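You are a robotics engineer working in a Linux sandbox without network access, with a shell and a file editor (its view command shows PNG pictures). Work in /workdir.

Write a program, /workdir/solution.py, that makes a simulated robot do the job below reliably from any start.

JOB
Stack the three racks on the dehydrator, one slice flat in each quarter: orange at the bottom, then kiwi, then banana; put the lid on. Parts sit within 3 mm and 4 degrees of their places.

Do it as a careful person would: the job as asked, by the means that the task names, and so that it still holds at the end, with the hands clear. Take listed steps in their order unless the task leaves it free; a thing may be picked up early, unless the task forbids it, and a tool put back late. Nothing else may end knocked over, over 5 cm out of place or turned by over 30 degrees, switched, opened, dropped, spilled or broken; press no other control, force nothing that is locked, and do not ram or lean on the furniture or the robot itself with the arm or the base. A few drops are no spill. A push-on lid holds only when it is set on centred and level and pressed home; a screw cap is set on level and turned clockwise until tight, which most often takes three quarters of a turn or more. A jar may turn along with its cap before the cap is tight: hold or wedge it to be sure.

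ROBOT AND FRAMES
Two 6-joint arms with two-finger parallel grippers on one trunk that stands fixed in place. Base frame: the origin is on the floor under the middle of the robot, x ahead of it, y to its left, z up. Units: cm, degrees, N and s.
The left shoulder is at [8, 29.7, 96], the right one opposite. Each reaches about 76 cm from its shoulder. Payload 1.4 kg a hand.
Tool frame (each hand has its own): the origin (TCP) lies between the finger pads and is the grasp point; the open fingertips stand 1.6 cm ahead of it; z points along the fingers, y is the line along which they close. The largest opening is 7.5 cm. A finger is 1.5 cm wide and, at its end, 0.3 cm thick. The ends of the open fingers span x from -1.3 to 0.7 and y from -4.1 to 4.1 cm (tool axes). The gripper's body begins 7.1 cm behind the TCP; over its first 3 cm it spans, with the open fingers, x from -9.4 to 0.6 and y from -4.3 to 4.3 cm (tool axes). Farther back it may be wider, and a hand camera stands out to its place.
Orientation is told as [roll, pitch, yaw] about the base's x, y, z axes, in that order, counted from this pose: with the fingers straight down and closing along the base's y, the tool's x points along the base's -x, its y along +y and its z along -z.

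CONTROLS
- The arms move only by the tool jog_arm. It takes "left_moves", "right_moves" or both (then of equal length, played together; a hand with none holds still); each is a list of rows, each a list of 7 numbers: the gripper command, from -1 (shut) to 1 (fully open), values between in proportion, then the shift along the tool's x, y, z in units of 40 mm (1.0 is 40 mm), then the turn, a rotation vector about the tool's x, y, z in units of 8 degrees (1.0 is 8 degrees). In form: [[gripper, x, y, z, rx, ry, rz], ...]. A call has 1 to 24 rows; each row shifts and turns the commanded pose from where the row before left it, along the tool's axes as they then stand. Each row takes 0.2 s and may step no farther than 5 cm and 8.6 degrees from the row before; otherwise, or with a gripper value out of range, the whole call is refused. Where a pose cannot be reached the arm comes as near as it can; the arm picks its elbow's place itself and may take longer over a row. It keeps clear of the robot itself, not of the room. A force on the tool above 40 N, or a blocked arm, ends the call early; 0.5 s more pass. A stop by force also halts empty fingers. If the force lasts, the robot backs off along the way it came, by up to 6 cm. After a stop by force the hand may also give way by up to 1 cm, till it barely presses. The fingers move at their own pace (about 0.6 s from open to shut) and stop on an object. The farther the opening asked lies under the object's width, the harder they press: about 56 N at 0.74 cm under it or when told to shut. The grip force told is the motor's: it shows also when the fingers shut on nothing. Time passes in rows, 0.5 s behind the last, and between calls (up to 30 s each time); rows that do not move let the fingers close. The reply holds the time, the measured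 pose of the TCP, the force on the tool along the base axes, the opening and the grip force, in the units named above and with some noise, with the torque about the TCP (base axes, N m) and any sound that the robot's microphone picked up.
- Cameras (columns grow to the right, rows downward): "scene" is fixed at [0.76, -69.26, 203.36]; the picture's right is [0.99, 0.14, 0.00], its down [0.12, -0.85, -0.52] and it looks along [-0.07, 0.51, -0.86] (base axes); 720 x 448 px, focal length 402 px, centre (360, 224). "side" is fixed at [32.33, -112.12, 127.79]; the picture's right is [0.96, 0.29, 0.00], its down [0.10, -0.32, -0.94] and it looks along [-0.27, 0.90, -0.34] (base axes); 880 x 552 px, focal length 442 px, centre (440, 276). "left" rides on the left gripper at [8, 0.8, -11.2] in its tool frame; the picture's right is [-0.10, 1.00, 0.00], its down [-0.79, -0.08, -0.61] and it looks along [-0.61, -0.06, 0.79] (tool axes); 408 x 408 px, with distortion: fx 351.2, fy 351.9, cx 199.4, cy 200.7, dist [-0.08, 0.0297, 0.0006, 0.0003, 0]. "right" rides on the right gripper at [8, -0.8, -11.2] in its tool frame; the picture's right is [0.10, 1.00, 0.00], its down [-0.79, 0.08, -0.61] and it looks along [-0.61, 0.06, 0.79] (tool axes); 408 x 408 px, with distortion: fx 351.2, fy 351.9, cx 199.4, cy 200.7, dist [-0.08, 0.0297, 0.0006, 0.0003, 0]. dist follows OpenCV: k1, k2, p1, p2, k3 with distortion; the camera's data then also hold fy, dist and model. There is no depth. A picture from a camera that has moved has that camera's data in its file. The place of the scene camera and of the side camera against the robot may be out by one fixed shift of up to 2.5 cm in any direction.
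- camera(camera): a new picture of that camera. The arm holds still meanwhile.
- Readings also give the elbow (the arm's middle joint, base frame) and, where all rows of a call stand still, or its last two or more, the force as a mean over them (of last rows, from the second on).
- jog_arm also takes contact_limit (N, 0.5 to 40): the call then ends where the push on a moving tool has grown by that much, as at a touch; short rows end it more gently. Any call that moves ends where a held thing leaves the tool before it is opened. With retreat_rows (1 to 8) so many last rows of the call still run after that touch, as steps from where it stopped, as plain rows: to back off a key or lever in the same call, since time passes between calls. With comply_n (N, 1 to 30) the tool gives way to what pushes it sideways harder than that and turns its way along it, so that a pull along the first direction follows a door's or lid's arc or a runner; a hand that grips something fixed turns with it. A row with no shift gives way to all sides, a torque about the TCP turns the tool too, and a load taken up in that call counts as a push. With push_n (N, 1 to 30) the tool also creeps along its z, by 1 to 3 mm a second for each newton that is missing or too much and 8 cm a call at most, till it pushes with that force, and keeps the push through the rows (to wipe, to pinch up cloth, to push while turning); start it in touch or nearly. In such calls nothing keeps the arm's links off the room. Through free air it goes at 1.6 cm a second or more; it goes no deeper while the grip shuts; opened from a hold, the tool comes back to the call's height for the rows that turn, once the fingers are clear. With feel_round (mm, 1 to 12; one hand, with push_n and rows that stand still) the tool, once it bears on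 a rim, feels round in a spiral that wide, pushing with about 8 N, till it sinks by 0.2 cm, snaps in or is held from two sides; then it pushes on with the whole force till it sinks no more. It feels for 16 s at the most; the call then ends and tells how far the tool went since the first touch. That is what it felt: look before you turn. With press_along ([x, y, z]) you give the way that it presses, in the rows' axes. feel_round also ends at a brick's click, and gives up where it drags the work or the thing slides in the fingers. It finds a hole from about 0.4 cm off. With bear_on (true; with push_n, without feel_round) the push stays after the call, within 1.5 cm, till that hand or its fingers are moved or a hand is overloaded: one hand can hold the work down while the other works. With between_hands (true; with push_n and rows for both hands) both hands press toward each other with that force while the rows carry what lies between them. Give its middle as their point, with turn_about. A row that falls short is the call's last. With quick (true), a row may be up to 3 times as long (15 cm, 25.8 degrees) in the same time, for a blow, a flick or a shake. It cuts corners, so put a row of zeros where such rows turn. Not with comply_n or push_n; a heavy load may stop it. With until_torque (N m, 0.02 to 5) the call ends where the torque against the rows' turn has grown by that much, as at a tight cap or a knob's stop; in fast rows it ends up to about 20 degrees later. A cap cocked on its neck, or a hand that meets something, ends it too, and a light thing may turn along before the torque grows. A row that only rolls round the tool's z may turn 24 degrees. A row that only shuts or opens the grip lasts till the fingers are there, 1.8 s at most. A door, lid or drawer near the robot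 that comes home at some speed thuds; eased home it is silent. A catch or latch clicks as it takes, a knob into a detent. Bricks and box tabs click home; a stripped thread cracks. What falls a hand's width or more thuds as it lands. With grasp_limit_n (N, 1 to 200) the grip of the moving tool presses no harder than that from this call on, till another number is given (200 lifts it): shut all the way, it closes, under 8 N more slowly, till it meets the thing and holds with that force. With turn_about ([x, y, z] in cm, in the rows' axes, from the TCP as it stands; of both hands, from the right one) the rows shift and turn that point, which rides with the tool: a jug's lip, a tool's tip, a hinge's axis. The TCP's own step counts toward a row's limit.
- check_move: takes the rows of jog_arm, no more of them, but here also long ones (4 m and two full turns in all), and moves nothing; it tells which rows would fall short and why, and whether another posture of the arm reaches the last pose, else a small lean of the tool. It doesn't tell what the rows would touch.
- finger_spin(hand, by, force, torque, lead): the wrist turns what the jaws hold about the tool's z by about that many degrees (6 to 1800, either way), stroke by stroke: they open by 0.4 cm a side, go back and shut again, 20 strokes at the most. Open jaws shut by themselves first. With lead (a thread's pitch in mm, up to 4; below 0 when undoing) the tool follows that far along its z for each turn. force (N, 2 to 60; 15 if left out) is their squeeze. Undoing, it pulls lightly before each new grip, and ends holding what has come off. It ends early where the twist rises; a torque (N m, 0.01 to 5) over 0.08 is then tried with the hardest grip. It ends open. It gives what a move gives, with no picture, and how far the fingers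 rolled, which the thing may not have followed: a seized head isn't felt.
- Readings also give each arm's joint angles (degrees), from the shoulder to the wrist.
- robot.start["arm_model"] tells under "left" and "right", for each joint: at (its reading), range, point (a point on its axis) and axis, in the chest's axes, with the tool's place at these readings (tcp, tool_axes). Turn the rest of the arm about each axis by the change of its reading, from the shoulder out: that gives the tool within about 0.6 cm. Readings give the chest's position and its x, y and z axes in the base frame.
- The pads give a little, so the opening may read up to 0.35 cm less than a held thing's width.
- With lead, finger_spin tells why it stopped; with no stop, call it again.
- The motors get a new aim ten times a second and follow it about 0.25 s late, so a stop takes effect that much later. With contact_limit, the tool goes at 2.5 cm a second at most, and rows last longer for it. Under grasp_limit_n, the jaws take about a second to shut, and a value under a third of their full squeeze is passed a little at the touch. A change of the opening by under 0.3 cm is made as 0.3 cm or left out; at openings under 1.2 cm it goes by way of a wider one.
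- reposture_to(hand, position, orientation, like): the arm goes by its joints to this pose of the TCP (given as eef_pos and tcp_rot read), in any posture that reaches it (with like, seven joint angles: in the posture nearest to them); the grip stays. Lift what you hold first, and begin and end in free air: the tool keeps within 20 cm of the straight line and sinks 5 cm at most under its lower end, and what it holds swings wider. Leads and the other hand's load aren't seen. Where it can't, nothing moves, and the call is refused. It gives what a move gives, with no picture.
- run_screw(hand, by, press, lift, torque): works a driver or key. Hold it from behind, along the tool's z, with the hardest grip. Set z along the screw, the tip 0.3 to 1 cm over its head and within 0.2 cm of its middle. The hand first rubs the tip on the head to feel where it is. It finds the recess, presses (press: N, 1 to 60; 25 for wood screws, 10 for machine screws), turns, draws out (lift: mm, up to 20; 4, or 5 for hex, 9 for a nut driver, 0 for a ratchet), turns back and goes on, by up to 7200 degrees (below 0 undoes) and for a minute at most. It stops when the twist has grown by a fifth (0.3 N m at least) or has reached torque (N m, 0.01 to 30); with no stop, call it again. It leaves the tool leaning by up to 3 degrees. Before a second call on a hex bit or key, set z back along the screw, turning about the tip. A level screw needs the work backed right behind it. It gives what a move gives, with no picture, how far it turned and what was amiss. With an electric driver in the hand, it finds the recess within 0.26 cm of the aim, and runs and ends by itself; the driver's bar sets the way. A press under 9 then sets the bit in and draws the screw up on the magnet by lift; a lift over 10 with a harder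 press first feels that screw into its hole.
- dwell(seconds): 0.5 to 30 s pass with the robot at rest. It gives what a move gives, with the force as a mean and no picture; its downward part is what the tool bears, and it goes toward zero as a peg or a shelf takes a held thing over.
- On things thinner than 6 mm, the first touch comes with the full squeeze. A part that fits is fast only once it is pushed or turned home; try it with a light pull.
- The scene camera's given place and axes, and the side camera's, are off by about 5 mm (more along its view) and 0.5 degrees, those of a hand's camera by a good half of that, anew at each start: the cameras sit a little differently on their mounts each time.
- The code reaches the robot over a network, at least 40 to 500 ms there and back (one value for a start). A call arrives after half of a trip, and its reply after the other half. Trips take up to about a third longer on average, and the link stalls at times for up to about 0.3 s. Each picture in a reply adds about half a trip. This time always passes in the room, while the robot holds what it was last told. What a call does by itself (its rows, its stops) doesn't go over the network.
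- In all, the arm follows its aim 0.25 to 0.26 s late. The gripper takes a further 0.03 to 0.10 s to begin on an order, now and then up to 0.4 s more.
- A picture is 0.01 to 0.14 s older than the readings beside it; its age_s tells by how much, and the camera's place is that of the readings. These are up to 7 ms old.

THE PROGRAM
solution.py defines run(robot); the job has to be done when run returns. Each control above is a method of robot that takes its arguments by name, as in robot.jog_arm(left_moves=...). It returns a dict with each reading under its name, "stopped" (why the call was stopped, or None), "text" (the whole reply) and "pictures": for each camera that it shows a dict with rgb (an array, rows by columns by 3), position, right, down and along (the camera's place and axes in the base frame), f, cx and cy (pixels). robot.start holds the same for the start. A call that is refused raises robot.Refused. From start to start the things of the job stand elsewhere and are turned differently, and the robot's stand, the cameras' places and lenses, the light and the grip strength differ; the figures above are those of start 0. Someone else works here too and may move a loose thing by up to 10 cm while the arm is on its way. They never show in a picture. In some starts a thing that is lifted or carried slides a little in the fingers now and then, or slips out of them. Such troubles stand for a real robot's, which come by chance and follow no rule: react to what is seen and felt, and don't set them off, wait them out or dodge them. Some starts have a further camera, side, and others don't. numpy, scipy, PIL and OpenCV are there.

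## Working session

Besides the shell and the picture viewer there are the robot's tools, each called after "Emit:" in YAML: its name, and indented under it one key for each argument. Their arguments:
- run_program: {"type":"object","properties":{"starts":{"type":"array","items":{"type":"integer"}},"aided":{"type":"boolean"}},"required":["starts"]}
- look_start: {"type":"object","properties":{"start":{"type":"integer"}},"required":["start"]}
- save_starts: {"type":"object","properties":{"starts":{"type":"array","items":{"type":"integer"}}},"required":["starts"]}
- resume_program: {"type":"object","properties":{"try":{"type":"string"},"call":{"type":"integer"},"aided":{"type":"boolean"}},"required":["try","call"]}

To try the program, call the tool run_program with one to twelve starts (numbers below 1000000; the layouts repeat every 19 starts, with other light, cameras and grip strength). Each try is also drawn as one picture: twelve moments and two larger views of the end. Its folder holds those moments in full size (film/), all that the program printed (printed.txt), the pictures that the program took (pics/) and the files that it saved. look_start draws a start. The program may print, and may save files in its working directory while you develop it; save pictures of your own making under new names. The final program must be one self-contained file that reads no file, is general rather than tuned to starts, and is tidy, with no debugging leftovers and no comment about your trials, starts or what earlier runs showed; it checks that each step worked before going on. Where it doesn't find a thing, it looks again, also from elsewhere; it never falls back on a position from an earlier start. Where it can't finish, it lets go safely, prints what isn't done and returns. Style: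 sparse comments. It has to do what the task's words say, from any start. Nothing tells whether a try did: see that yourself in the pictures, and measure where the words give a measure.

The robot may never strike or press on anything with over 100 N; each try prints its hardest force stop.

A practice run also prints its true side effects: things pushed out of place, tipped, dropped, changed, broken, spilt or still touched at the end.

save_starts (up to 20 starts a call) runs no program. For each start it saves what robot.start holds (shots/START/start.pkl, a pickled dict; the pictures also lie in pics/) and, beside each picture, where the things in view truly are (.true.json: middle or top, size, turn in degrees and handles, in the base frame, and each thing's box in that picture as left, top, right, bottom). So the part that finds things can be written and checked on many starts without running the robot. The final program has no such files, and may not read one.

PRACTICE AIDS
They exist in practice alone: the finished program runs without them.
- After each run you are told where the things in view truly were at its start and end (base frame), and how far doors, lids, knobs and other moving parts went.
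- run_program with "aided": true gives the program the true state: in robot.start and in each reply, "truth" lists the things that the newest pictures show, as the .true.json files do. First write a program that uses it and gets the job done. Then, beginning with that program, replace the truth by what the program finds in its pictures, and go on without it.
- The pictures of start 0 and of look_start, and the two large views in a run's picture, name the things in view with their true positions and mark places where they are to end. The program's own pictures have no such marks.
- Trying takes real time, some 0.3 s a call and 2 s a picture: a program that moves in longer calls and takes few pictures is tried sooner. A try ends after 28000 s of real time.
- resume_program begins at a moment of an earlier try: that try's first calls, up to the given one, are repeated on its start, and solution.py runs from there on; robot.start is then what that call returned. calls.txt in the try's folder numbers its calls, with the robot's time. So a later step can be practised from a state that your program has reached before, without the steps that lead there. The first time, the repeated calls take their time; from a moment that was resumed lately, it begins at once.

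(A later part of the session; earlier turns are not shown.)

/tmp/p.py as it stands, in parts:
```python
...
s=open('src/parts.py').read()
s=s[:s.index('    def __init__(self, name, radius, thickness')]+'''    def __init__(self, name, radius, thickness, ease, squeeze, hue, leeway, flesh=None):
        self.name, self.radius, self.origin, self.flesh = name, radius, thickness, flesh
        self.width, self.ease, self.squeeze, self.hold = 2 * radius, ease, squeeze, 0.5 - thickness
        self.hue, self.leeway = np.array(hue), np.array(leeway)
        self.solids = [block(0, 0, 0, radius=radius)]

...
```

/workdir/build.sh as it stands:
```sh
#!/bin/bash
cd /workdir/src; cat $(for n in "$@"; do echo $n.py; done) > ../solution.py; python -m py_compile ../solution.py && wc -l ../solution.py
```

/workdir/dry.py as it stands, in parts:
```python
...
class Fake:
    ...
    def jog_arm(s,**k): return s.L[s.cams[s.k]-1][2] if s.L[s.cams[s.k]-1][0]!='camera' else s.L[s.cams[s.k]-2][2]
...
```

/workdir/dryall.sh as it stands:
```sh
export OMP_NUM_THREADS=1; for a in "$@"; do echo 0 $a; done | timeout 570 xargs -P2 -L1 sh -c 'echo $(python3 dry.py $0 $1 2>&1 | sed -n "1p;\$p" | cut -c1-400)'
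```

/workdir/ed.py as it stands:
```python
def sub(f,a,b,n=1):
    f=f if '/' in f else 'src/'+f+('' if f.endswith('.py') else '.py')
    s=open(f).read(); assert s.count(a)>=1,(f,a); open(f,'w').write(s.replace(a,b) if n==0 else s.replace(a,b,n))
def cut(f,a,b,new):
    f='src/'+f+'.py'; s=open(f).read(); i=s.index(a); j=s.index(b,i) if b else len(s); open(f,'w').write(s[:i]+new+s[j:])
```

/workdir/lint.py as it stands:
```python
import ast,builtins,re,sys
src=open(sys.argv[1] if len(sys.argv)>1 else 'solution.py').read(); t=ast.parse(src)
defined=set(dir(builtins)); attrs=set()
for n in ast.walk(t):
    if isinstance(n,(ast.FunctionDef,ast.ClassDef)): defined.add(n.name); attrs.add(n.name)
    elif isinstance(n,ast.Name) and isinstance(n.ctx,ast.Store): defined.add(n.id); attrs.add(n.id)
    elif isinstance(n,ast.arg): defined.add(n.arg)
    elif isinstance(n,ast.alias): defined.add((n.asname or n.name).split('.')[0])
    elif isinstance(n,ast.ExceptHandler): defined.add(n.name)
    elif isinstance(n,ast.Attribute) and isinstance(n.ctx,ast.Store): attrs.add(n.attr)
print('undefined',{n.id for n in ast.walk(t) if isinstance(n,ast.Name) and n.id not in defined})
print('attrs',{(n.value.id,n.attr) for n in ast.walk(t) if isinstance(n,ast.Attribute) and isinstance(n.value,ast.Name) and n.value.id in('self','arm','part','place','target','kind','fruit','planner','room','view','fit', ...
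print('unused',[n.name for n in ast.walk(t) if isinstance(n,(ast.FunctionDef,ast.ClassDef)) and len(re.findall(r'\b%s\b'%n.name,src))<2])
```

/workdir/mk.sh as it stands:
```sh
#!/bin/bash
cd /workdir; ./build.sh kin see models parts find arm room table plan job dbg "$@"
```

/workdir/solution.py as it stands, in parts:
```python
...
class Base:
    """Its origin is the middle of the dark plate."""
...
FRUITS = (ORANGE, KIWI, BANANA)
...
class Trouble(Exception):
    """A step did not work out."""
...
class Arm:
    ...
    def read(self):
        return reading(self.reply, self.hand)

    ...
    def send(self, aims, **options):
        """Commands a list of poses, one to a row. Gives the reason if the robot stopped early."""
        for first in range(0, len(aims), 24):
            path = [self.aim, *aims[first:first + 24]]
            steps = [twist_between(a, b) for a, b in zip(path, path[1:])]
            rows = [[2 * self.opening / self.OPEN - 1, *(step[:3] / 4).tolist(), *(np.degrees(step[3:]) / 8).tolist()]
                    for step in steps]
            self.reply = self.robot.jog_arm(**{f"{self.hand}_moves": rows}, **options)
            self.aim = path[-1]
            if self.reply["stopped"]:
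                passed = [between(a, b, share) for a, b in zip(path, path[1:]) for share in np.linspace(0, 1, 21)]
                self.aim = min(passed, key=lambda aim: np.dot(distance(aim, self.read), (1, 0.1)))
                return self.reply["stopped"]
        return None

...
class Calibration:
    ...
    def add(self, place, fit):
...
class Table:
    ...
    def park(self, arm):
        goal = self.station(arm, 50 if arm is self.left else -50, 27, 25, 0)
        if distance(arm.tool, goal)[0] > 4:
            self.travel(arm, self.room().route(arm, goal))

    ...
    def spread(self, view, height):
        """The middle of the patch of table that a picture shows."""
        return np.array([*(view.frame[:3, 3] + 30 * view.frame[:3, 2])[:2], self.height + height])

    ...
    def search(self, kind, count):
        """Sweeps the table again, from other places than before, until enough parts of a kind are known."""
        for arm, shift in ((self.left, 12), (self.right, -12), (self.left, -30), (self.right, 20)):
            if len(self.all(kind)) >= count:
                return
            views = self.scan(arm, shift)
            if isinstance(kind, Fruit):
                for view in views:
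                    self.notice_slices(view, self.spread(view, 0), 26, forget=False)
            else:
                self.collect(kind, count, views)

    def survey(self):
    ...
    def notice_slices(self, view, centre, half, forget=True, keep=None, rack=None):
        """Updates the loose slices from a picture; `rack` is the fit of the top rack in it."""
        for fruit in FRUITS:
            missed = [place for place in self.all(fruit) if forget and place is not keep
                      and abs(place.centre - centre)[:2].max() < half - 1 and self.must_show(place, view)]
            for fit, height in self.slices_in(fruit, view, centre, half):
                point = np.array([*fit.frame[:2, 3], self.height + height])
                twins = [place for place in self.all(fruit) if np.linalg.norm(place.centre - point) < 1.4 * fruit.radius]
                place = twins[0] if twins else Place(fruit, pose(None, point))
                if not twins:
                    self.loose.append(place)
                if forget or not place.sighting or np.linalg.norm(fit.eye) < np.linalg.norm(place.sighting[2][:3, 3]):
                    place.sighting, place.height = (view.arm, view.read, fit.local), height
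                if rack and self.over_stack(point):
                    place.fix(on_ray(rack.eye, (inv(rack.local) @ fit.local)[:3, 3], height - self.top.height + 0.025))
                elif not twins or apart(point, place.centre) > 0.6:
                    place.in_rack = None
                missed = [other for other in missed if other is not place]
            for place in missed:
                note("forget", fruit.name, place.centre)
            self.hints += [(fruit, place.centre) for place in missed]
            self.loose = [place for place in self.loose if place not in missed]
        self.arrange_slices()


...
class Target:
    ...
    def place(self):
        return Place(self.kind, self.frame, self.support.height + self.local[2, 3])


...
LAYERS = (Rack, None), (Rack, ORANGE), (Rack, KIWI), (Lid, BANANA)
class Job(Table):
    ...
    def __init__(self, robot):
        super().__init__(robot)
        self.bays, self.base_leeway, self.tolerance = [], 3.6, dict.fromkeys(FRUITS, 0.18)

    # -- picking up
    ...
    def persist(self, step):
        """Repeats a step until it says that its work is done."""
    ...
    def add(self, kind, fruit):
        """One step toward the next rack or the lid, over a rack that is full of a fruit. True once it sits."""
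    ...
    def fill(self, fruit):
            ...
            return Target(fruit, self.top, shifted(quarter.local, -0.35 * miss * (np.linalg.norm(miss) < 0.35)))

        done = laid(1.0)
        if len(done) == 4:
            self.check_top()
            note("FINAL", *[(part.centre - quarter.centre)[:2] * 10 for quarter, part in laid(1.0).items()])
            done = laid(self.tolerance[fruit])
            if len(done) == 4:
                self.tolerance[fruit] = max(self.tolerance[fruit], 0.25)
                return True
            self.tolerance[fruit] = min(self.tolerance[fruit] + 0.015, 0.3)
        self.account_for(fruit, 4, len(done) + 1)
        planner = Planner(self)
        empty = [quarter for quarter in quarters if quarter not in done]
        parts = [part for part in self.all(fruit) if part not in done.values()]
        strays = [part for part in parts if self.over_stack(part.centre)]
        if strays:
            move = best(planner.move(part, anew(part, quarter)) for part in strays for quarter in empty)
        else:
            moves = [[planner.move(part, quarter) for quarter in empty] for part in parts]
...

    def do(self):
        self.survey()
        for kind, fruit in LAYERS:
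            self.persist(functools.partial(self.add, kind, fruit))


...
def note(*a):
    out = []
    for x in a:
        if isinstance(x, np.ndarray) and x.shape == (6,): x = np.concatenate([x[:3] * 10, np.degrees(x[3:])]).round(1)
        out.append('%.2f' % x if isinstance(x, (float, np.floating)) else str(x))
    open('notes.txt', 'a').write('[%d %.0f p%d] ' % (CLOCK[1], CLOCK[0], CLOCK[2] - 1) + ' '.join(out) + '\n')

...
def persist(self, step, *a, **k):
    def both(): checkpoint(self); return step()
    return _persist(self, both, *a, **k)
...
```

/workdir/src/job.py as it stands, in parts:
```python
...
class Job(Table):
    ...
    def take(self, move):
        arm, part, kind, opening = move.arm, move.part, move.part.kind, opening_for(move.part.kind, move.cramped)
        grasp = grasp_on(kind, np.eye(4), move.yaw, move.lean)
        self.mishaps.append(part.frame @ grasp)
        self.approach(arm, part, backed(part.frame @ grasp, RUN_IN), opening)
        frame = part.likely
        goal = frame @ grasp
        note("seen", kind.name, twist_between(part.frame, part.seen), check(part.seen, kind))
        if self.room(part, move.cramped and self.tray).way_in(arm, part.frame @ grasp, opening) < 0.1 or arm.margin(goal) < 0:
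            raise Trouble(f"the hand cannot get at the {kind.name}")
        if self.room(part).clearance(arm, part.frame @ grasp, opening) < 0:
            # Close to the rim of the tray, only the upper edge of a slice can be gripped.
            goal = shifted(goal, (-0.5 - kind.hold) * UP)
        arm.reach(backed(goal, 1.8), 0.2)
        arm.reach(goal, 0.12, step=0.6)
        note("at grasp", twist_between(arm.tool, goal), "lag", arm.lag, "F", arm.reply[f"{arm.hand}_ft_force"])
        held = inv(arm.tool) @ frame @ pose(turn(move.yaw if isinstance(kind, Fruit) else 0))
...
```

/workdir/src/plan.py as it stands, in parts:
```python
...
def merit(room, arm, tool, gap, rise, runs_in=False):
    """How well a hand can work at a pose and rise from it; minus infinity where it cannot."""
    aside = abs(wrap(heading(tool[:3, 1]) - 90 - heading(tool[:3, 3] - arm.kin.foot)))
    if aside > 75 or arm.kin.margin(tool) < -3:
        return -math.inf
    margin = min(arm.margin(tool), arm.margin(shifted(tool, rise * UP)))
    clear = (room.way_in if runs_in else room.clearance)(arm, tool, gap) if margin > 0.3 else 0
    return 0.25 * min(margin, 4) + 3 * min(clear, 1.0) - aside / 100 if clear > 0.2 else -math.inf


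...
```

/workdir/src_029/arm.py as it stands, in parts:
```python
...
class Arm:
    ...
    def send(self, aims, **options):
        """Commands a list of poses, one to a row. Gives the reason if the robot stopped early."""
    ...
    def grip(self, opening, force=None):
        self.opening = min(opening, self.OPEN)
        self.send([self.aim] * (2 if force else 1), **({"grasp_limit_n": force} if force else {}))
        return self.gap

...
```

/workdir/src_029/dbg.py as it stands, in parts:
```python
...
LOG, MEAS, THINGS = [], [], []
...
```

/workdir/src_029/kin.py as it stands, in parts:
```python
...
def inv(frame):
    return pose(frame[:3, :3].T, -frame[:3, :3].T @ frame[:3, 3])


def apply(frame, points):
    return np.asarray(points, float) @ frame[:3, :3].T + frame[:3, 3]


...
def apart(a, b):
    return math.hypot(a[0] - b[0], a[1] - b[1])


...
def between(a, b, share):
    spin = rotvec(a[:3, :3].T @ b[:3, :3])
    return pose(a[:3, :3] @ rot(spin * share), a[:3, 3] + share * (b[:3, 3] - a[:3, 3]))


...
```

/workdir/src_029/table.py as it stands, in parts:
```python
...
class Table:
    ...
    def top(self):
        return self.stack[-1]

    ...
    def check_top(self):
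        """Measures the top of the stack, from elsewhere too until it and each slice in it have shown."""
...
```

```bash
cd /workdir && bash dryall.sh 3 12 17 14 10 11 6 7 9 8
```

```text
(0, 12) [3, 1, 4, 4, 4] [0.5] 0s rL28(6.4) BASE[-3.47 -0.46] oR28(4.9) oR28(4.8) oR36(3.0) oR48T49,22(3.2) oL32(4.2) [3 4 4 1] rL28(6.7) kR28(6.0) kR32(4.9) kR36(3.0) kR24s(3.0) kL40(4.0) [5 5 3 3] PULLr rL32(6.4) bR28(5.6) bR32(4.3) bR36(3.2) bR12s(4.0) bL36(5.0) [6 7 2 4] PULLl lR52s(4.2) lR36(5.2) 78s
(0, 3) [3, 1, 4, 4, 4] [0.5] 0s rL28(7.2) oR32(3.7) oL36(2.8) oR20s(3.2) oL36(4.2) oR20s(2.6) oL36(3.6) [4 5 3 3] rL28(6.9) kL28(6.2) kL36(5.5) kR32(4.0) kR12s(4.8) kL28(5.8) [5 6 6 4] rL40(3.5) bL20(7.5) bL36(5.6) bL40(4.4) bR36s(5.5) bL28(7.4) [7 5 6 7] lR52s(4.7) lL36(5.7) 90s
(0, 17) [3, 1, 4, 4, 4] [0.5] 0s rL16(7.4) oL28(5.1) oL36(5.0) oR40s(5.3) oL32(6.3) oR36s(4.7) oL28(5.7) [4 5 5 4] PULLr rL28(6.6) kL28(6.8) kL28(6.8) kL32(5.8) kL36(5.5) [5 6 6 6] PULLr rL28(6.8) bL16(7.8) bL28(7.2) bL16(7.0) bL44s(6.0) bL28(7.0) [8 7 8 7] PULLl lR48s(6.2) lL24(7.2) 85s
(0, 14) [3, 1, 4, 4, 4] [0.5] 0s rL24(7.2) oL36(5.2) oR36(3.1) oR28s(3.6) oL36(4.6) oR16s(3.8) oL28(4.8) [5 4 4 4] rL24(7.1) kL28(6.0) kL16(5.7) kL36(5.7) kR40(3.2) [5 5 6 6] PULLr rL28(6.8) bL16(7.6) bL24(7.6) bL28(6.3) bL36(5.0) [7 7 6 6] lR52s(5.8) lL32(6.8) 77s
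(0, 11) [3, 1, 4, 4, 3] [0.5] 0s rL12(7.7) oL28(6.6) oL0(6.6) oL28(5.4) oL0(4.9) [5 5 5 4] rL32(5.8) kL0(7.3) kL24(7.3) kL24(6.9) kL0(6.5) [7 7 6 6] rL36(5.7) bL12(7.8) bL4(7.6) bL16(7.5) TROUBLE no banana was found 48s
(0, 10) [3, 1, 4, 4, 4] [0.5] 0s rL24(7.2) oR28(4.4) oR32(4.1) oR32s(3.0) oL40(4.0) oR40T41,20(3.9) oL28(4.9) [4 3 5 3] rL28(7.0) kL36(5.4) kR32(4.9) kR40(4.1) kL28(3.2) [5 5 5 4] rL40(2.4) bL20(7.4) bR32(5.7) bL36(4.6) bL32(3.5) [7 7 5 5] lR52s(4.9) lL36(5.9) 78s
(0, 7) [3, 1, 4, 4, 4] [-0. 0.5] 0s rL16(7.3) oL28(5.4) oL32(5.4) oL36(3.2) oR32s(4.7) oL28(5.7) [4 5 5 4] rL36(5.3) kL28(6.9) kL28(6.7) kL32(6.2) kL8(5.2) [6 6 6 6] PULLr rL28(7.0) bL16(7.9) bL28(6.9) bL28(6.8) bL8(5.2) [8 7 7 8] lR52s(6.2) lL28(7.2) 58s
(0, 6) [3, 1, 4, 4, 4] [0.5] 0s rL20(7.5) oL36(5.0) oR36s(4.7) oL32(5.7) oR32s(4.5) oL28(5.5) oR32s(4.0) oL28(5.0) [5 5 4 4] rL20(7.1) kL28(6.7) kL20(6.4) kL36(5.8) kR20s(5.7) kL28(6.7) [6 6 7 6] PULLr rL28(7.1) bL16(7.8) bL20(7.7) bL28(6.9) bL36(5.4) [8 8 7 7] PULLl lR56s(6.0) lL28(7.2) 87s
(0, 9) [3, 1, 4, 4, 4] [0.5] 0s rL12(7.7) oL0(6.5) oL0(6.0) oL28(5.7) oL28(5.2) [5 4 5 5] rL40(4.8) kL0(7.3) kL0(6.9) kL24(6.9) kL24(6.8) [7 6 6 7] PULLr rL28(7.2) bL12(8.0) bL12(7.9) bL12(7.9) bL12(7.8) [8 8 8 8] lL36(5.4) 55s
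(0, 8) [3, 1, 4, 4, 4] [0.5] 0s rL12(7.6) oL0(6.4) oL28(6.2) oL28(5.9) oL28(5.7) [5 5 5 4] rL36(5.4) kL0(7.3) kL24(6.9) kL24(6.9) kL28(6.7) [7 6 6 7] PULLr rL28(6.3) bL12(8.0) bL12(8.0) bL16(7.9) bL12(7.3) [8 8 8 8] lL28(6.2) 55s
```

```bash
cd /workdir && python3 - <<'E'
from ed import *
sub('plan','if clear > 0.2 else','if clear > 0.15 else')
sub('job','part.frame @ grasp, opening) < 0.1 or','part.frame @ grasp, opening) < 0.07 or')
E
cat src/kin.py src/see.py src/models.py src/find.py
```

```text
import collections
import copy
import functools
import itertools
import math

import cv2
import numpy as np
from scipy import ndimage, optimize
from scipy.spatial.transform import Rotation

UP = np.array([0.0, 0.0, 1.0])
FINGERS_DOWN = np.diag([-1.0, 1.0, -1.0])


# ---------------------------------------------------------------- geometry

def rot(vector):
    return cv2.Rodrigues(np.asarray(vector, float).reshape(3, 1))[0]


def rotvec(matrix):
    return Rotation.from_matrix(matrix).as_rotvec()


def turn(degrees):
    return rot(UP * math.radians(degrees))


def pose(rotation=None, position=(0, 0, 0)):
    out = np.eye(4)
    if rotation is not None:
        out[:3, :3] = rotation
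    out[:3, 3] = position
    return out


def inv(frame):
    return pose(frame[:3, :3].T, -frame[:3, :3].T @ frame[:3, 3])


def apply(frame, points):
    return np.asarray(points, float) @ frame[:3, :3].T + frame[:3, 3]


def shifted(frame, by):
    return pose(frame[:3, :3], frame[:3, 3] + np.asarray(by, float))


def wrap(angle, period=360.0):
    return (angle + period / 2) % period - period / 2


def heading(vector):
    return math.degrees(math.atan2(vector[1], vector[0]))


def apart(a, b):
    return math.hypot(a[0] - b[0], a[1] - b[1])


def tilt(frame):
    return math.degrees(math.acos(min(frame[2, 2], 1.0)))


def levelled(frame):
    return pose(turn(heading(frame[:3, 0])), frame[:3, 3])


def on_ray(eye, point, height):
    """Where the ray from an eye through a point has that height."""
    return eye + (point - eye) * (height - eye[2]) / (point[2] - eye[2])


def tool_pose(position, yaw, lean):
    """Fingers leaning from straight down toward the heading `yaw`, closing level."""
    return pose(turn(yaw) @ rot([0, -math.radians(lean), 0]) @ FINGERS_DOWN, position)


def between(a, b, share):
    spin = rotvec(a[:3, :3].T @ b[:3, :3])
    return pose(a[:3, :3] @ rot(spin * share), a[:3, 3] + share * (b[:3, 3] - a[:3, 3]))


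def distance(a, b):
    """Centimetres and degrees between two poses."""
    angle = np.linalg.norm(rotvec(a[:3, :3].T @ b[:3, :3]))
    return float(np.linalg.norm(a[:3, 3] - b[:3, 3])), math.degrees(angle)


class Kinematics:
    """Closed-form model of one arm: a swivel, three parallel joints and a two-axis wrist."""

    JOINTS = [0, 1, 3, 4, 5, 6]

    def __init__(self, model, chest):
        def column(name):
            return np.array([model[name][j] for j in self.JOINTS], float)

        self.at, self.range = column("at"), column("range")
        self.points = apply(chest, column("point"))
        axes = column("axis") @ chest[:3, :3].T
        self.axes = axes / np.linalg.norm(axes, axis=1, keepdims=True)
        tool = Rotation.from_matrix(np.array(model["tool_axes"]).T).as_matrix()
        self.home = chest @ pose(tool, model["tcp"])
        self.foot = self.points[0]
        self.wrist = apply(inv(self.home), self._wrist_centre())
        self.shoulder_out = np.linalg.norm((self.points[1] - self.foot)[:2])
        self.upper, self.fore = np.linalg.norm(np.diff(self.points[1:4], axis=0), axis=1)
        self.link = np.linalg.norm(self._wrist_centre() - self.points[3])
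        self.signs = np.sign([self.axes[0][2], 1, 1, 1, 1, 1])
        self.zero = self._angles(self.home)[0]
        for j in range(1, 6):
            nudged = self._angles(self.forward(self.at + np.eye(6)[j]))[0]
            self.signs[j] = np.sign(wrap(nudged[j] - self.zero[j]))

    def _wrist_centre(self):
        return self.points[4] + self.axes[4] * ((self.points[5] - self.points[4]) @ self.axes[4])

    def frames(self, joints):
        out, frame = [], np.eye(4)
        for point, axis, angle in zip(self.points, self.axes, np.radians(joints - self.at)):
            spin = rot(axis * angle)
            frame = frame @ pose(spin, point - spin @ point)
            out.append(frame)
        return out

    def forward(self, joints):
        return self.frames(joints)[-1] @ self.home

    def _angles(self, tool):
        centre = apply(tool, self.wrist)
        swivel = heading(centre - self.foot)
        local = turn(-swivel) @ tool[:3, :3]
        along = local[:, 2]
        side = math.asin(np.clip(along[1], -1, 1))
        pitch = math.atan2(along[0], -along[2])
        radial = np.array([math.cos(pitch), 0, math.sin(pitch)])
        roll = math.atan2(radial @ local[:, 1], -radial @ local[:, 0])
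        out = np.linalg.norm((centre - self.foot)[:2]) - self.shoulder_out - self.link * math.sin(pitch)
        up = centre[2] - self.points[1][2] + self.link * math.cos(pitch)
        span = math.hypot(out, up)
        cosine = (span ** 2 - self.upper ** 2 - self.fore ** 2) / (2 * self.upper * self.fore)
        bend = math.acos(np.clip(cosine, -1, 1))
        lift = math.atan2(up, out) + math.atan2(self.fore * math.sin(bend), self.upper + self.fore * math.cos(bend))
        angles = [swivel, *np.degrees([lift, bend, pitch - lift + bend, side, roll])]
        return np.array(angles), self.upper + self.fore - span

    def inverse(self, tool):
        """Joint readings for a pose, and the centimetres of reach left over."""
        angles, slack = self._angles(tool)
        return self.at + self.signs * wrap(angles - self.zero), slack

    def margin(self, tool):
        """How far a pose lies inside the workspace, in centimetres or fifths of degrees."""
        joints, slack = self.inverse(tool)
        room = np.minimum(joints - self.range[:, 0], self.range[:, 1] - joints).min()
        return min(slack, room / 5)


# ---------------------------------------------------------------- pictures

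EDGE, LINE, BORDER = 0, 1, 2


def smooth(image, spread):
    return cv2.GaussianBlur(image.astype(np.float32), (0, 0), spread, borderType=cv2.BORDER_CONSTANT)


def correlate(image, kernel):
    return cv2.filter2D(image, -1, kernel.astype(np.float32), borderType=cv2.BORDER_CONSTANT)


def level_grid(steps):
    return np.stack(np.broadcast_arrays(steps[:, None], steps, 0.0), axis=-1)


class View:
    """A picture with its lens, the camera's pose in the room and the pixels that show the room."""

    def __init__(self, picture, frame, cast=1):
        self.rgb = np.asarray(picture["rgb"], np.float32) / cast
        self.gray = self.rgb.mean(axis=2)
        self.focal = np.array([picture["f"], picture.get("fy", picture["f"])], float)
        self.centre = np.array([picture["cx"], picture["cy"]], float)
        self.dist = np.array(picture.get("dist", np.zeros(5)), float)
        self.frame = frame
        self.free = np.zeros(self.gray.shape, np.uint8)
        self.free[2:-2, 2:-2] = 1

    def pixels(self, points):
        """Pixels of points given in the camera's axes."""
        flat = np.clip(points[..., :2] / np.maximum(points[..., 2:], 0.1), -3, 3)
        x, y = flat[..., 0], flat[..., 1]
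        k1, k2, p1, p2, k3 = self.dist
        r2 = x * x + y * y
        gain = 1 + r2 * (k1 + r2 * (k2 + r2 * k3))
        bent = np.stack([x * gain + 2 * p1 * x * y + p2 * (r2 + 2 * x * x),
                         y * gain + p1 * (r2 + 2 * y * y) + 2 * p2 * x * y], axis=-1)
        return bent * self.focal + self.centre

    def sample(self, image, pixels):
        grid = pixels.reshape(len(pixels), -1, 2).astype(np.float32)
        mode = cv2.INTER_NEAREST if image.dtype == np.uint8 else cv2.INTER_LINEAR
        out = cv2.remap(image, grid[..., 0], grid[..., 1], mode)
        return out.reshape(pixels.shape[:-1] + image.shape[2:])

    def tinted(self, channels):
        """The same view of a picture that was worked out from this one."""
        view = copy.copy(self)
        view.rgb = (np.atleast_3d(channels) * np.ones(3)).astype(np.float32)
        return view

    def shows(self, points):
        return bool(self.sample(self.free, self.pixels(apply(inv(self.frame), points))[None]).all())

    def colours(self, points):
        """The colours of those points of the room that are in view."""
        spots = self.pixels(apply(inv(self.frame), points))[None]
        return self.sample(self.rgb, spots)[self.sample(self.free, spots) > 0]

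    def darkness(self, points, least=-0.3, most=0.3):
        """For each trial, how much darker its first set of points is than the sets beside it."""
        spots = self.pixels(points)
        shown, gray = self.sample(self.free, spots).all(axis=1), self.sample(self.gray, spots)
        return (np.clip((gray[:, 1:].mean(axis=1) - gray[:, 0]) / (gray.mean(axis=1) + 10), least, most) * shown).sum(axis=1)

    def grain(self, local, steps, spread):
        """A grid on a part's face, and the fine changes of brightness over it."""
        grid = level_grid(steps)
        spots = self.pixels(apply(local, grid))
        logs, shown = np.log(self.sample(self.gray, spots) + 10), self.sample(self.free, spots)
        return grid, np.clip(logs - smooth(logs * shown, spread) / (smooth(shown, spread) + 1e-3), -0.3, 0.3) * shown

    def hide(self, points, margin=3):
        """Masks the convex hull of points given in the camera's axes."""
        hull = cv2.convexHull(np.round(self.pixels(points)).astype(np.int32))
        self.free = self.free.copy()
        cv2.fillConvexPoly(self.free, hull, 0)
        cv2.polylines(self.free, [hull], True, 0, 2 * margin + 1)

    def hide_slice(self, fruit, frame):
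        rims = [circle(fruit.radius + 0.15, z) for z in (0, -fruit.origin)]
        self.hide(apply(inv(self.frame) @ frame, np.vstack(rims)))


def marks(points, across, kind=EDGE, width=0.0, along=None):
    """Rows of point, direction across (to the brighter side), direction along, kind and width."""
    points = np.atleast_2d(points)
    across = np.broadcast_to(across, points.shape)
    along = np.cross(UP, across) if along is None else np.broadcast_to(along, points.shape)
    return np.column_stack([points, across, along, np.full(len(points), kind), np.full(len(points), width)])


def fourfold(rows):
    spins = [turn(90 * k).T for k in range(4)]
    return np.vstack([np.column_stack([rows[:, :3] @ s, rows[:, 3:6] @ s, rows[:, 6:9] @ s, rows[:, 9:]])
                      for s in spins])


def square_marks(half, z, outward, kind=EDGE, span=None, count=14):
    span = half - 0.5 if span is None else span
    points = [[half, y, z] for y in np.linspace(-span, span, count)]
    return fourfold(marks(points, [outward, 0.0, 0.0], kind))


def square_grid(steps, z=0.0):
    return np.array([[x, y, z] for x in steps for y in steps])


def circle(radius, z, count=24):
    angles = np.arange(count) * 2 * math.pi / count
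    return np.column_stack([radius * np.cos(angles), radius * np.sin(angles), np.full(count, z)])


def trace(view, local, rows, reach, limit=None):
    """Searches across each mark. Gives the normals, the pixels found, their contrast and what was in view."""
    points = rows[:, :3]
    here = view.pixels(apply(local, points))
    along = view.pixels(apply(local, points + 0.1 * rows[:, 6:9])) - here
    along /= np.linalg.norm(along, axis=1, keepdims=True) + 1e-9
    normal = along[:, ::-1] * [1, -1]
    scale = 10 * np.sum(normal * (view.pixels(apply(local, points + 0.1 * rows[:, 3:6])) - here), axis=1)
    normal *= np.where(scale < 0, -1, 1)[:, None]
    scale = np.abs(scale)
    kind = rows[:, 9]
    gap = np.where(kind == LINE, np.maximum(rows[:, 10] * scale, 1.8), 1.25)
    steps = np.arange(-reach - 0.5, reach + 0.6, 0.5)
    offsets = steps[None, :, None] + gap[:, None, None] * np.array([-0.8, -0.35, 0, 0.35, 0.8])
    spots = here[:, None, None] + offsets[..., None] * normal[:, None, None]
    shown = view.sample(view.free, spots).all(axis=2)
    taps = sum(view.sample(view.rgb, spots + t * along[:, None, None]) for t in (-0.8, 0, 0.8)) / 3
    before, middle, after = taps[:, :, 0], taps[:, :, 1:-1].mean(axis=2), taps[:, :, -1]
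    step = (after - before).mean(axis=2)
    dip = (after + before - 2 * middle).mean(axis=2) / 2
    change = np.sqrt(((after - before) ** 2).mean(axis=2))
    level = (after + before).mean(axis=(1, 2)) / 2 + 15
    answer = np.choose(kind.astype(int)[:, None], [step, dip, change]) / level[:, None]
    peaks = np.zeros_like(shown)
    peaks[:, 1:-1] = (answer[:, 1:-1] >= answer[:, :-2]) & (answer[:, 1:-1] > answer[:, 2:])
    if limit is not None:
        peaks &= np.abs(steps) <= np.maximum(limit * scale, 1)[:, None]
    merit = np.where(peaks & shown, answer * np.exp(-0.4 * (steps / reach) ** 2), 0)
    best = np.clip(merit.argmax(axis=1), 1, len(steps) - 2)
    left, top, right = (answer[np.arange(len(rows)), best + k] for k in (-1, 0, 1))
    offset = steps[best] + 0.25 * np.clip((right - left) / np.maximum(2 * top - left - right, 1e-6), -1, 1)
    contrast = np.where(merit.max(axis=1) > 0, top, 0)
    visible = shown[:, len(steps) // 2] & ((kind != LINE) | (rows[:, 10] * scale > 0.9))
    return normal, here + offset[:, None] * normal, contrast * visible, visible


def nudge(frame, twist):
    return frame @ pose(rot(twist[3:]), twist[:3])


def twist_between(a, b):
    step = inv(a) @ b
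    return np.concatenate([step[:3, 3], rotvec(step[:3, :3])])


class Fit:
    """The pose of a thing in a camera's axes, refined on the marks of its model."""

    def __init__(self, view, local, slack_cm=2.0, slack_deg=4.0):
        self.view, self.local, self.guess = view, local, local
        self.prior = np.diag(np.concatenate([np.full(3, slack_cm), np.radians(slack_deg) * np.ones(3)]) ** -2.0)
        self.info = np.zeros((6, 6))
        self.share, self.count = 0.0, 0

    @property
    def eye(self):
        return inv(self.local)[:3, 3]

    @property
    def frame(self):
        return self.view.frame @ self.local

    def turned(self, degrees):
        """The same fit, told for the part turned about its upright."""
        spin = np.kron(np.eye(2), turn(degrees))
        self.local, self.info = self.local @ pose(turn(degrees)), spin.T @ self.info @ spin
        return self

    def turned_toward(self, yaw, period):
        spin = yaw - heading(self.frame[:3, 0])
        return self.turned(spin - wrap(spin, period))

    def refine(self, rows, reach, limit=None, faint=0.06, uneven=0.0):
        """Searches `reach` pixels and `limit` cm round each mark; the part may differ from its model by `uneven` cm."""
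        if not len(rows):
            self.share, self.count = 0.0, 0
            return self
        normal, found, contrast, visible = trace(self.view, self.local, rows, reach, limit)
        keep = contrast > faint
        points, normal, found = rows[keep, :3], normal[keep], found[keep]
        trust = np.minimum(contrast[keep] / (2.5 * faint), 1.0)

        def misfit(local):
            return np.sum(normal * (self.view.pixels(apply(local, points)) - found), axis=1)

        uneven *= self.view.focal[0] / np.linalg.norm(self.eye)
        for spread in np.geomspace(max(reach / 2, 0.6, uneven), max(reach / 6, 0.5, uneven), 5):
            error = misfit(self.local)
            slope = np.column_stack([(misfit(nudge(self.local, d)) - error) / 1e-4 for d in np.eye(6) * 1e-4])
            weight = trust / (1 + (error / spread) ** 2) ** 2
            weight *= min(1.0, 60 / max(weight.sum(), 1)) / spread ** 2
            self.info = slope.T @ (slope * weight[:, None])
            pull = slope.T @ (weight * error) + self.prior @ twist_between(self.guess, self.local)
            self.local = nudge(self.local, -np.linalg.solve(self.info + self.prior, pull))
        self.count = int(np.sum(np.abs(misfit(self.local)) < math.hypot(0.9, uneven)))
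        self.share = self.count / max(int(visible.sum()), 1)
        return self


# ---------------------------------------------------------------- the hand as its camera sees it

FINGER_BACK = np.array([[0.65, 0, 1.6], [-0.42, 0, 1.6], [-3.8, 0, -3.26]])
FINGER_FRONT = np.array([[0.65, 0.3, 1.6], [0.65, 0.74, -0.95], [0.65, 2.1, -4.1]])


def finger(points, gap, side):
    return (np.asarray(points, float) + [0, gap / 2, 0]) * [1, side, 1]


def finger_marks(gap):
    rows = []
    for side in (-1, 1):
        for outline, outward in ((FINGER_BACK, -side), (FINGER_FRONT, side)):
            corners = finger(outline, gap, side)
            for a, b in zip(corners, corners[1:]):
                rows.append(marks(np.linspace(a, b, 10)[1:-1], [0.0, outward, 0.0], EDGE, along=b - a))
        rows.append(marks(finger([[0.65, y, 1.6] for y in (0.1, 0.15, 0.2)], gap, side), UP, EDGE, along=[0, 1, 0]))
    return np.vstack(rows)


def hide_hand(view, mount, gap, margin=3):
    to_camera = inv(mount)
    for side in (-1, 1):
        tip = [*FINGER_BACK, *FINGER_FRONT[:2]]
        root = [FINGER_BACK[2], [-6, 0, -6.3], *FINGER_FRONT[1:], [0.65, 3.1, -6.3]]
        for part in (tip, root):
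            view.hide(apply(to_camera, finger(part, gap, side)), margin)
    view.hide(apply(to_camera, [[0.65, y, z] for y in (-8, 0, 8) for z in (-6.0, -9.0)]), margin)


def find_mount(pictures, mount, gap):
    """The camera's true place on the hand, from the outline of the fingers."""
    brightest = np.max([picture["rgb"] for picture in pictures], axis=0)
    view = View({**pictures[0], "rgb": brightest}, mount)
    view.rgb = np.minimum(view.rgb, 1.1 * np.percentile(view.gray[:140], 50))
    fit = Fit(view, inv(mount), 0.6, 0.3)
    for reach in (32, 20, 10, 5, 2.5):
        fit.refine(finger_marks(gap), reach)
    return inv(fit.local), fit.share


# ---------------------------------------------------------------- searching a picture

CELL = 0.25


def detail(gray, known):
    """Log brightness without the finest grain and the slow shading."""
    logs = np.log(gray + 0.03) * known
    fine, broad = (smooth(logs, cm / CELL) / (smooth(known, cm / CELL) + 1e-3) for cm in (0.28, 1.5))
    return ((fine - broad) * known).astype(np.float32)


class Overhead:
    """A picture redrawn from above, on the level square round a point."""

    def __init__(self, view, centre, half):
        count = 2 * round(half / CELL)
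        self.corner = np.asarray(centre, float) - np.array([1, 1, 0]) * (count - 1) * CELL / 2
        steps = (np.arange(2 * count) - 0.5) * CELL / 2
        points = self.corner + level_grid(steps)
        pixels = view.pixels(apply(inv(view.frame), points))
        rays = view.frame[:3, 3] - points
        shown = view.sample(view.free, pixels) * (rays[..., 2] > 0.2 * np.linalg.norm(rays, axis=-1))

        def halve(image):
            return cv2.resize(image.astype(np.float32), (count, count), interpolation=cv2.INTER_AREA)

        self.rgb = halve(view.sample(view.rgb, pixels)) / 255
        self.known = (halve(shown) > 0.9).astype(np.float32)

    def peaks(self, score, least, apart):
        tops = (score > least) & (score == ndimage.maximum_filter(score, 2 * round(apart / CELL) + 1))
        cells = sorted(map(tuple, np.argwhere(tops)), key=lambda cell: -score[cell])
        return [(cell, self.corner + np.array([*cell, 0]) * CELL) for cell in cells]


@functools.lru_cache(maxsize=None)
def templates(kind):
    steps = np.arange(-48, 49) * CELL
    grid = level_grid((steps[:, None] + np.array([-1, 0, 1]) * CELL / 3).ravel())
    yaws, shapes, areas = np.arange(0, kind.period, kind.period / 18 if kind.period > 30 else 2.5), [], []
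    for yaw in yaws:
        x, y, _ = np.moveaxis(grid @ turn(yaw), -1, 0)
        gray, area = (cv2.resize(image.astype(np.float32), (97, 97), interpolation=cv2.INTER_AREA)
                      for image in (kind.shade(x, y), np.maximum(abs(x), abs(y)) < kind.pattern))
        shapes.append(detail(gray, area))
        areas.append(area)
    return yaws, shapes, np.mean(areas, axis=0), np.mean(np.square(shapes), axis=0)


def spot(kind, view, centre, half, least=0.3):
    """Rough poses of the parts of one kind within `half` of a point at their height, the likeliest first."""
    above = Overhead(view, centre, half + HALF)
    yaws, shapes, area, power = templates(kind)
    image = detail(above.rgb.mean(axis=2), above.known)
    matches = np.array([correlate(image, shape) for shape in shapes])
    shown = correlate(above.known, power) / power.sum()
    energy = correlate(image ** 2 + 4e-4 * above.known, area)
    score = matches.max(axis=0) / np.sqrt(np.maximum(energy * power.sum(), 1e-3)) * (shown > 0.4)
    return [(score[cell], pose(turn(yaws[matches[:, cell[0], cell[1]].argmax()]), point))
            for cell, point in above.peaks(score, least, 6) if np.abs(point - centre).max() <= half]


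def spot_slices(fruit, view, centre, half):
    """Rough middles of discs of a fruit's size and colour that stand out all round, the likeliest first."""
    above = Overhead(view, centre, half + 4)
    steps = np.arange(-16, 17) * CELL
    out, bearing = np.hypot(steps[:, None], steps), np.degrees(np.arctan2(steps, steps[:, None]))

    def mean(mask):
        share = correlate(above.known, mask / mask.sum())
        return correlate(above.rgb * above.known[..., None], mask / mask.sum()) / (share[..., None] + 1e-4), share

    inside, shown = mean(out < 0.9 * fruit.radius)
    face, steps_out = tone(inside), []
    for sector in range(0, 360, 45):
        wedge = abs(wrap(bearing - sector)) < 22.5
        (near, _), (far, share) = (mean(wedge & (abs(out - fruit.radius - by) < 0.3)) for by in (-0.5, 0.4))
        step = np.linalg.norm(tone(far) - face, axis=-1) - np.linalg.norm(tone(near) - face, axis=-1)
        steps_out.append(np.where(share > 0.5, 0.5 * np.tanh(2 * step), 0.02))
    off = np.linalg.norm((face[..., :2] - fruit.hue) / fruit.leeway, axis=-1)
    score = np.sort(steps_out, axis=0)[1:6].mean(axis=0) * np.clip(1.5 - off, 0, 1) * (shown > 0.7)
    return [(score[cell], pose(None, point)) for cell, point in above.peaks(score, 0.08, fruit.radius)
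            if np.abs(point - centre).max() <= half]


def spot_tray(views, centre, half):
    """The rough pose in which the tray covers most of the blue round a point on the table, or None."""
    blue = known = 0
    for view in views:
        above = Overhead(view, centre + 0.9 * UP, half)
        blue, known = blue + Tray.colour(above.rgb) * above.known, known + above.known
    votes = (blue - 0.3 * known) / np.maximum(known, 1) * CELL ** 2
    grid, yaws = level_grid(np.arange(-78, 79) * CELL), np.arange(0, 180, 2)
    areas = np.array([correlate(votes, (abs(grid @ turn(yaw))[..., :2] < Tray.half).all(axis=2)) for yaw in yaws])
    for cell, point in above.peaks(areas.max(axis=0), 60, 6):
        return pose(turn(yaws[areas[:, cell[0], cell[1]].argmax()]), point - 0.9 * UP)
    return None
```

```bash
cd /workdir && cat > e6.py <<'E'
from ed import *
sub('arm','''            self.reply = self.robot.jog_arm(**{f"{self.hand}_moves": rows}, **options)
''','''            try:
                self.reply = self.robot.jog_arm(**{f"{self.hand}_moves": rows}, **options)
            except self.robot.Refused as refusal:
                raise Trouble(f"a move of the {self.hand} arm was refused") from refusal
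''')
sub('table','''            self.notice_slices(view, self.spread(view, 0), 26, forget=False)

    # -- the tray''','''            self.notice_slices(view, self.spread(view, 0), 26, forget=False)
        return True

    # -- the tray''')
cut('job','    def do(self):','','''    # -- the whole job

    def do(self):
        self.persist(self.survey)
        for kind, fruit in LAYERS:
            self.persist(functools.partial(self.add, kind, fruit))

    def undone(self):
        steps = ["the first rack", "the orange slices or the second rack", "the kiwi slices or the third rack",
                 "the banana slices or the lid"]
        return steps[max(len(self.stack) - 1, 0)]

    def withdraw(self):
        for arm in self.arms:
            self.park(arm)
        return True


def run(robot):
    job = Job(robot)
    try:
        job.do()
    except Trouble as trouble:
        print(f"Stopped because {trouble}. Not done: {', '.join(job.undone())}.")
    try:
        job.persist(job.withdraw)
    except Trouble as trouble:
        print(f"The arms are not parked because {trouble}.")
''')
cut('job','    def undone(self):','    def withdraw','''    def undone(self):
        for kind, fruit in LAYERS[max(len(self.stack) - 1, 0):]:
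            if fruit and fruit not in self.filled:
                yield f"the {fruit.name} slices"
            yield f"the {kind.name} over the {fruit.name if fruit else Base.name}"

''')
sub('job','''        self.bays, self.base_leeway, self.tolerance = [], 3.6, dict.fromkeys(FRUITS, 0.18)
''','''        self.bays, self.base_leeway = [], 3.6
        self.filled, self.tolerance = set(), dict.fromkeys(FRUITS, 0.18)
''')
sub('job','''                self.tolerance[fruit] = max(self.tolerance[fruit], 0.25)
                return True
            self.tolerance[fruit] = min(self.tolerance[fruit] + 0.015, 0.3)
''','''                self.filled.add(fruit)
                self.tolerance[fruit] = max(self.tolerance[fruit], 0.25)
                return True
            self.tolerance[fruit] = min(self.tolerance[fruit] + 0.015, 0.3)
        self.filled.discard(fruit)
''')
E
python3 e6.py; cat > final.py <<'E'
import re,ast
src=''.join(open('src/%s.py'%n).read() for n in 'kin see models parts find arm room table plan job'.split())
src=src.replace('            for place in missed:\n                note("forget", fruit.name, place.centre)\n','')
lines=[l for l in src.split('\n') if not re.match(r'\s*(note\(|at_hand or note\(|fit\.lead = )',l)]
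out='\n'.join(lines); ast.parse(out)
assert not re.search(r'\bnote\(|told_near|true_offset|\bcheck\(|truth|\.lead\b|\bopen\(',out)
open('solution.py','w').write(out); print(len(lines),'lines; longest',max(map(len,lines)))
E
python3 final.py && python3 lint.py && tail -45 solution.py; grep -n -B1 -A1 "note(" src/*.py | grep -v "^src/exp\|^src/dbg\|^src/job0" | grep -E "^\S+-[0-9]+-.*:$" | cut -c1-170 | head -40
```

```text
2173 lines; longest 138
undefined set()
attrs {('kind', 'astype')}
unused []
            scores = np.array([[move.merit if move else -5 for move in row] for row in moves]).reshape(len(parts), len(empty))
            move = best(moves[i][j] for i, j in zip(*optimize.linear_sum_assignment(-scores)))
        for enough, find_stops, planner in ((3, self.tray_stops, planner), (2.4, self.table_stops, planner),
                                            (-5, self.tray_stops, Planner(self, cramped=True))):
            if not move or move.merit < enough and not strays:
                stops = find_stops(fruit)
                move = best([move, *(planner.relay(part, stops, empty) for part in strays or parts)])
        if not move:
            for part in parts:
                self.revisit(part, self.nearer_arm(part.centre))
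            raise Trouble(f"no {fruit.name} slice can be brought to its quarter")
        self.carry(move)
        if not self.glimpse(move.part, move.arm.look()):
            self.revisit(move.part, move.arm)
        return False

    # -- the whole job

    def do(self):
        self.persist(self.survey)
        for kind, fruit in LAYERS:
            self.persist(functools.partial(self.add, kind, fruit))

    def undone(self):
        for kind, fruit in LAYERS[max(len(self.stack) - 1, 0):]:
            if fruit and fruit not in self.filled:
                yield f"the {fruit.name} slices"
            yield f"the {kind.name} over the {fruit.name if fruit else Base.name}"

    def withdraw(self):
        for arm in self.arms:
            self.park(arm)
        return True


def run(robot):
    job = Job(robot)
    try:
        job.do()
    except Trouble as trouble:
        print(f"Stopped because {trouble}. Not done: {', '.join(job.undone())}.")
    try:
        job.persist(job.withdraw)
    except Trouble as trouble:
        print(f"The arms are not parked because {trouble}.")
src/arm.py-266-            if miss[[0, 1, 5]] @ np.linalg.solve(doubt, miss[[0, 1, 5]]) > 25:
src/job.py-81-        if self.room(part, move.cramped and self.tray).way_in(arm, part.frame @ grasp, opening) < 0.07 or arm.margin(goal) < 0:
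src/job.py-118-        if not (soft and off < 1 or arm.holds()):
src/job.py-167-        if apart(before, target.centre) > 1 or not Planner(self).is_free(target, part, 0):
src/job.py-216-        if np.linalg.norm(shift) > 1.4:
src/job.py-227-    def carry(self, move):
src/job.py-244-            if arm.held:
src/job.py-261-            except Trouble as trouble:
src/job.py-447-        if not self.glimpse(move.part, move.arm.look()):
src/table.py-44-        if share > 0.4:
src/table.py-179-            if fit:
src/table.py-207-            if self.is_free(fit.frame[:3, 3]):
src/table.py-337-            for place in missed:
```

```bash
cd /workdir && cat > src/exp21.py <<'E'

_travel = Job.travel; DONE_AT = set()
def travel(self, arm, path):
    if arm.held and not isinstance(arm.held[0].kind, Fruit) and len(self.stack) not in DONE_AT and apart((path[-1] @ arm.held[1])[:3, 3], self.top.centre) < 1:
        DONE_AT.add(len(self.stack))
        rng = np.random.default_rng(int(abs(LOG[0][2]['left_eef_pos'][0] * 100 + LOG[0][2]['right_eef_pos'][1] * 1000)) + len(self.stack))
        d = rng.uniform(1, 7) if len(self.stack) < 3 else rng.uniform(3, 16)
        fine = [(k, between(a, b, s)) for k, (a, b) in enumerate(zip([arm.tool] + path, path)) for s in np.linspace(0, 1, 10)]
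        k, at = next((k, t) for k, t in fine if apart((t @ arm.held[1])[:3, 3], self.top.centre) < d)
        _travel(self, arm, path[:k] + [at])
        arm.grip(arm.gap + 0.5); arm.send([arm.aim] * 5)
        note('TROUBLE INJECT %.1f' % d, apply(inv(self.top.frame), (at @ arm.held[1])[:3, 3]))
        raise Trouble('injected')
    return _travel(self, arm, path)
Job.travel = travel
def fill(self, fruit):
    self.check_top(); return True
Job.fill = fill
E
./mk.sh exp21
```

```text
2322 ../solution.py
```

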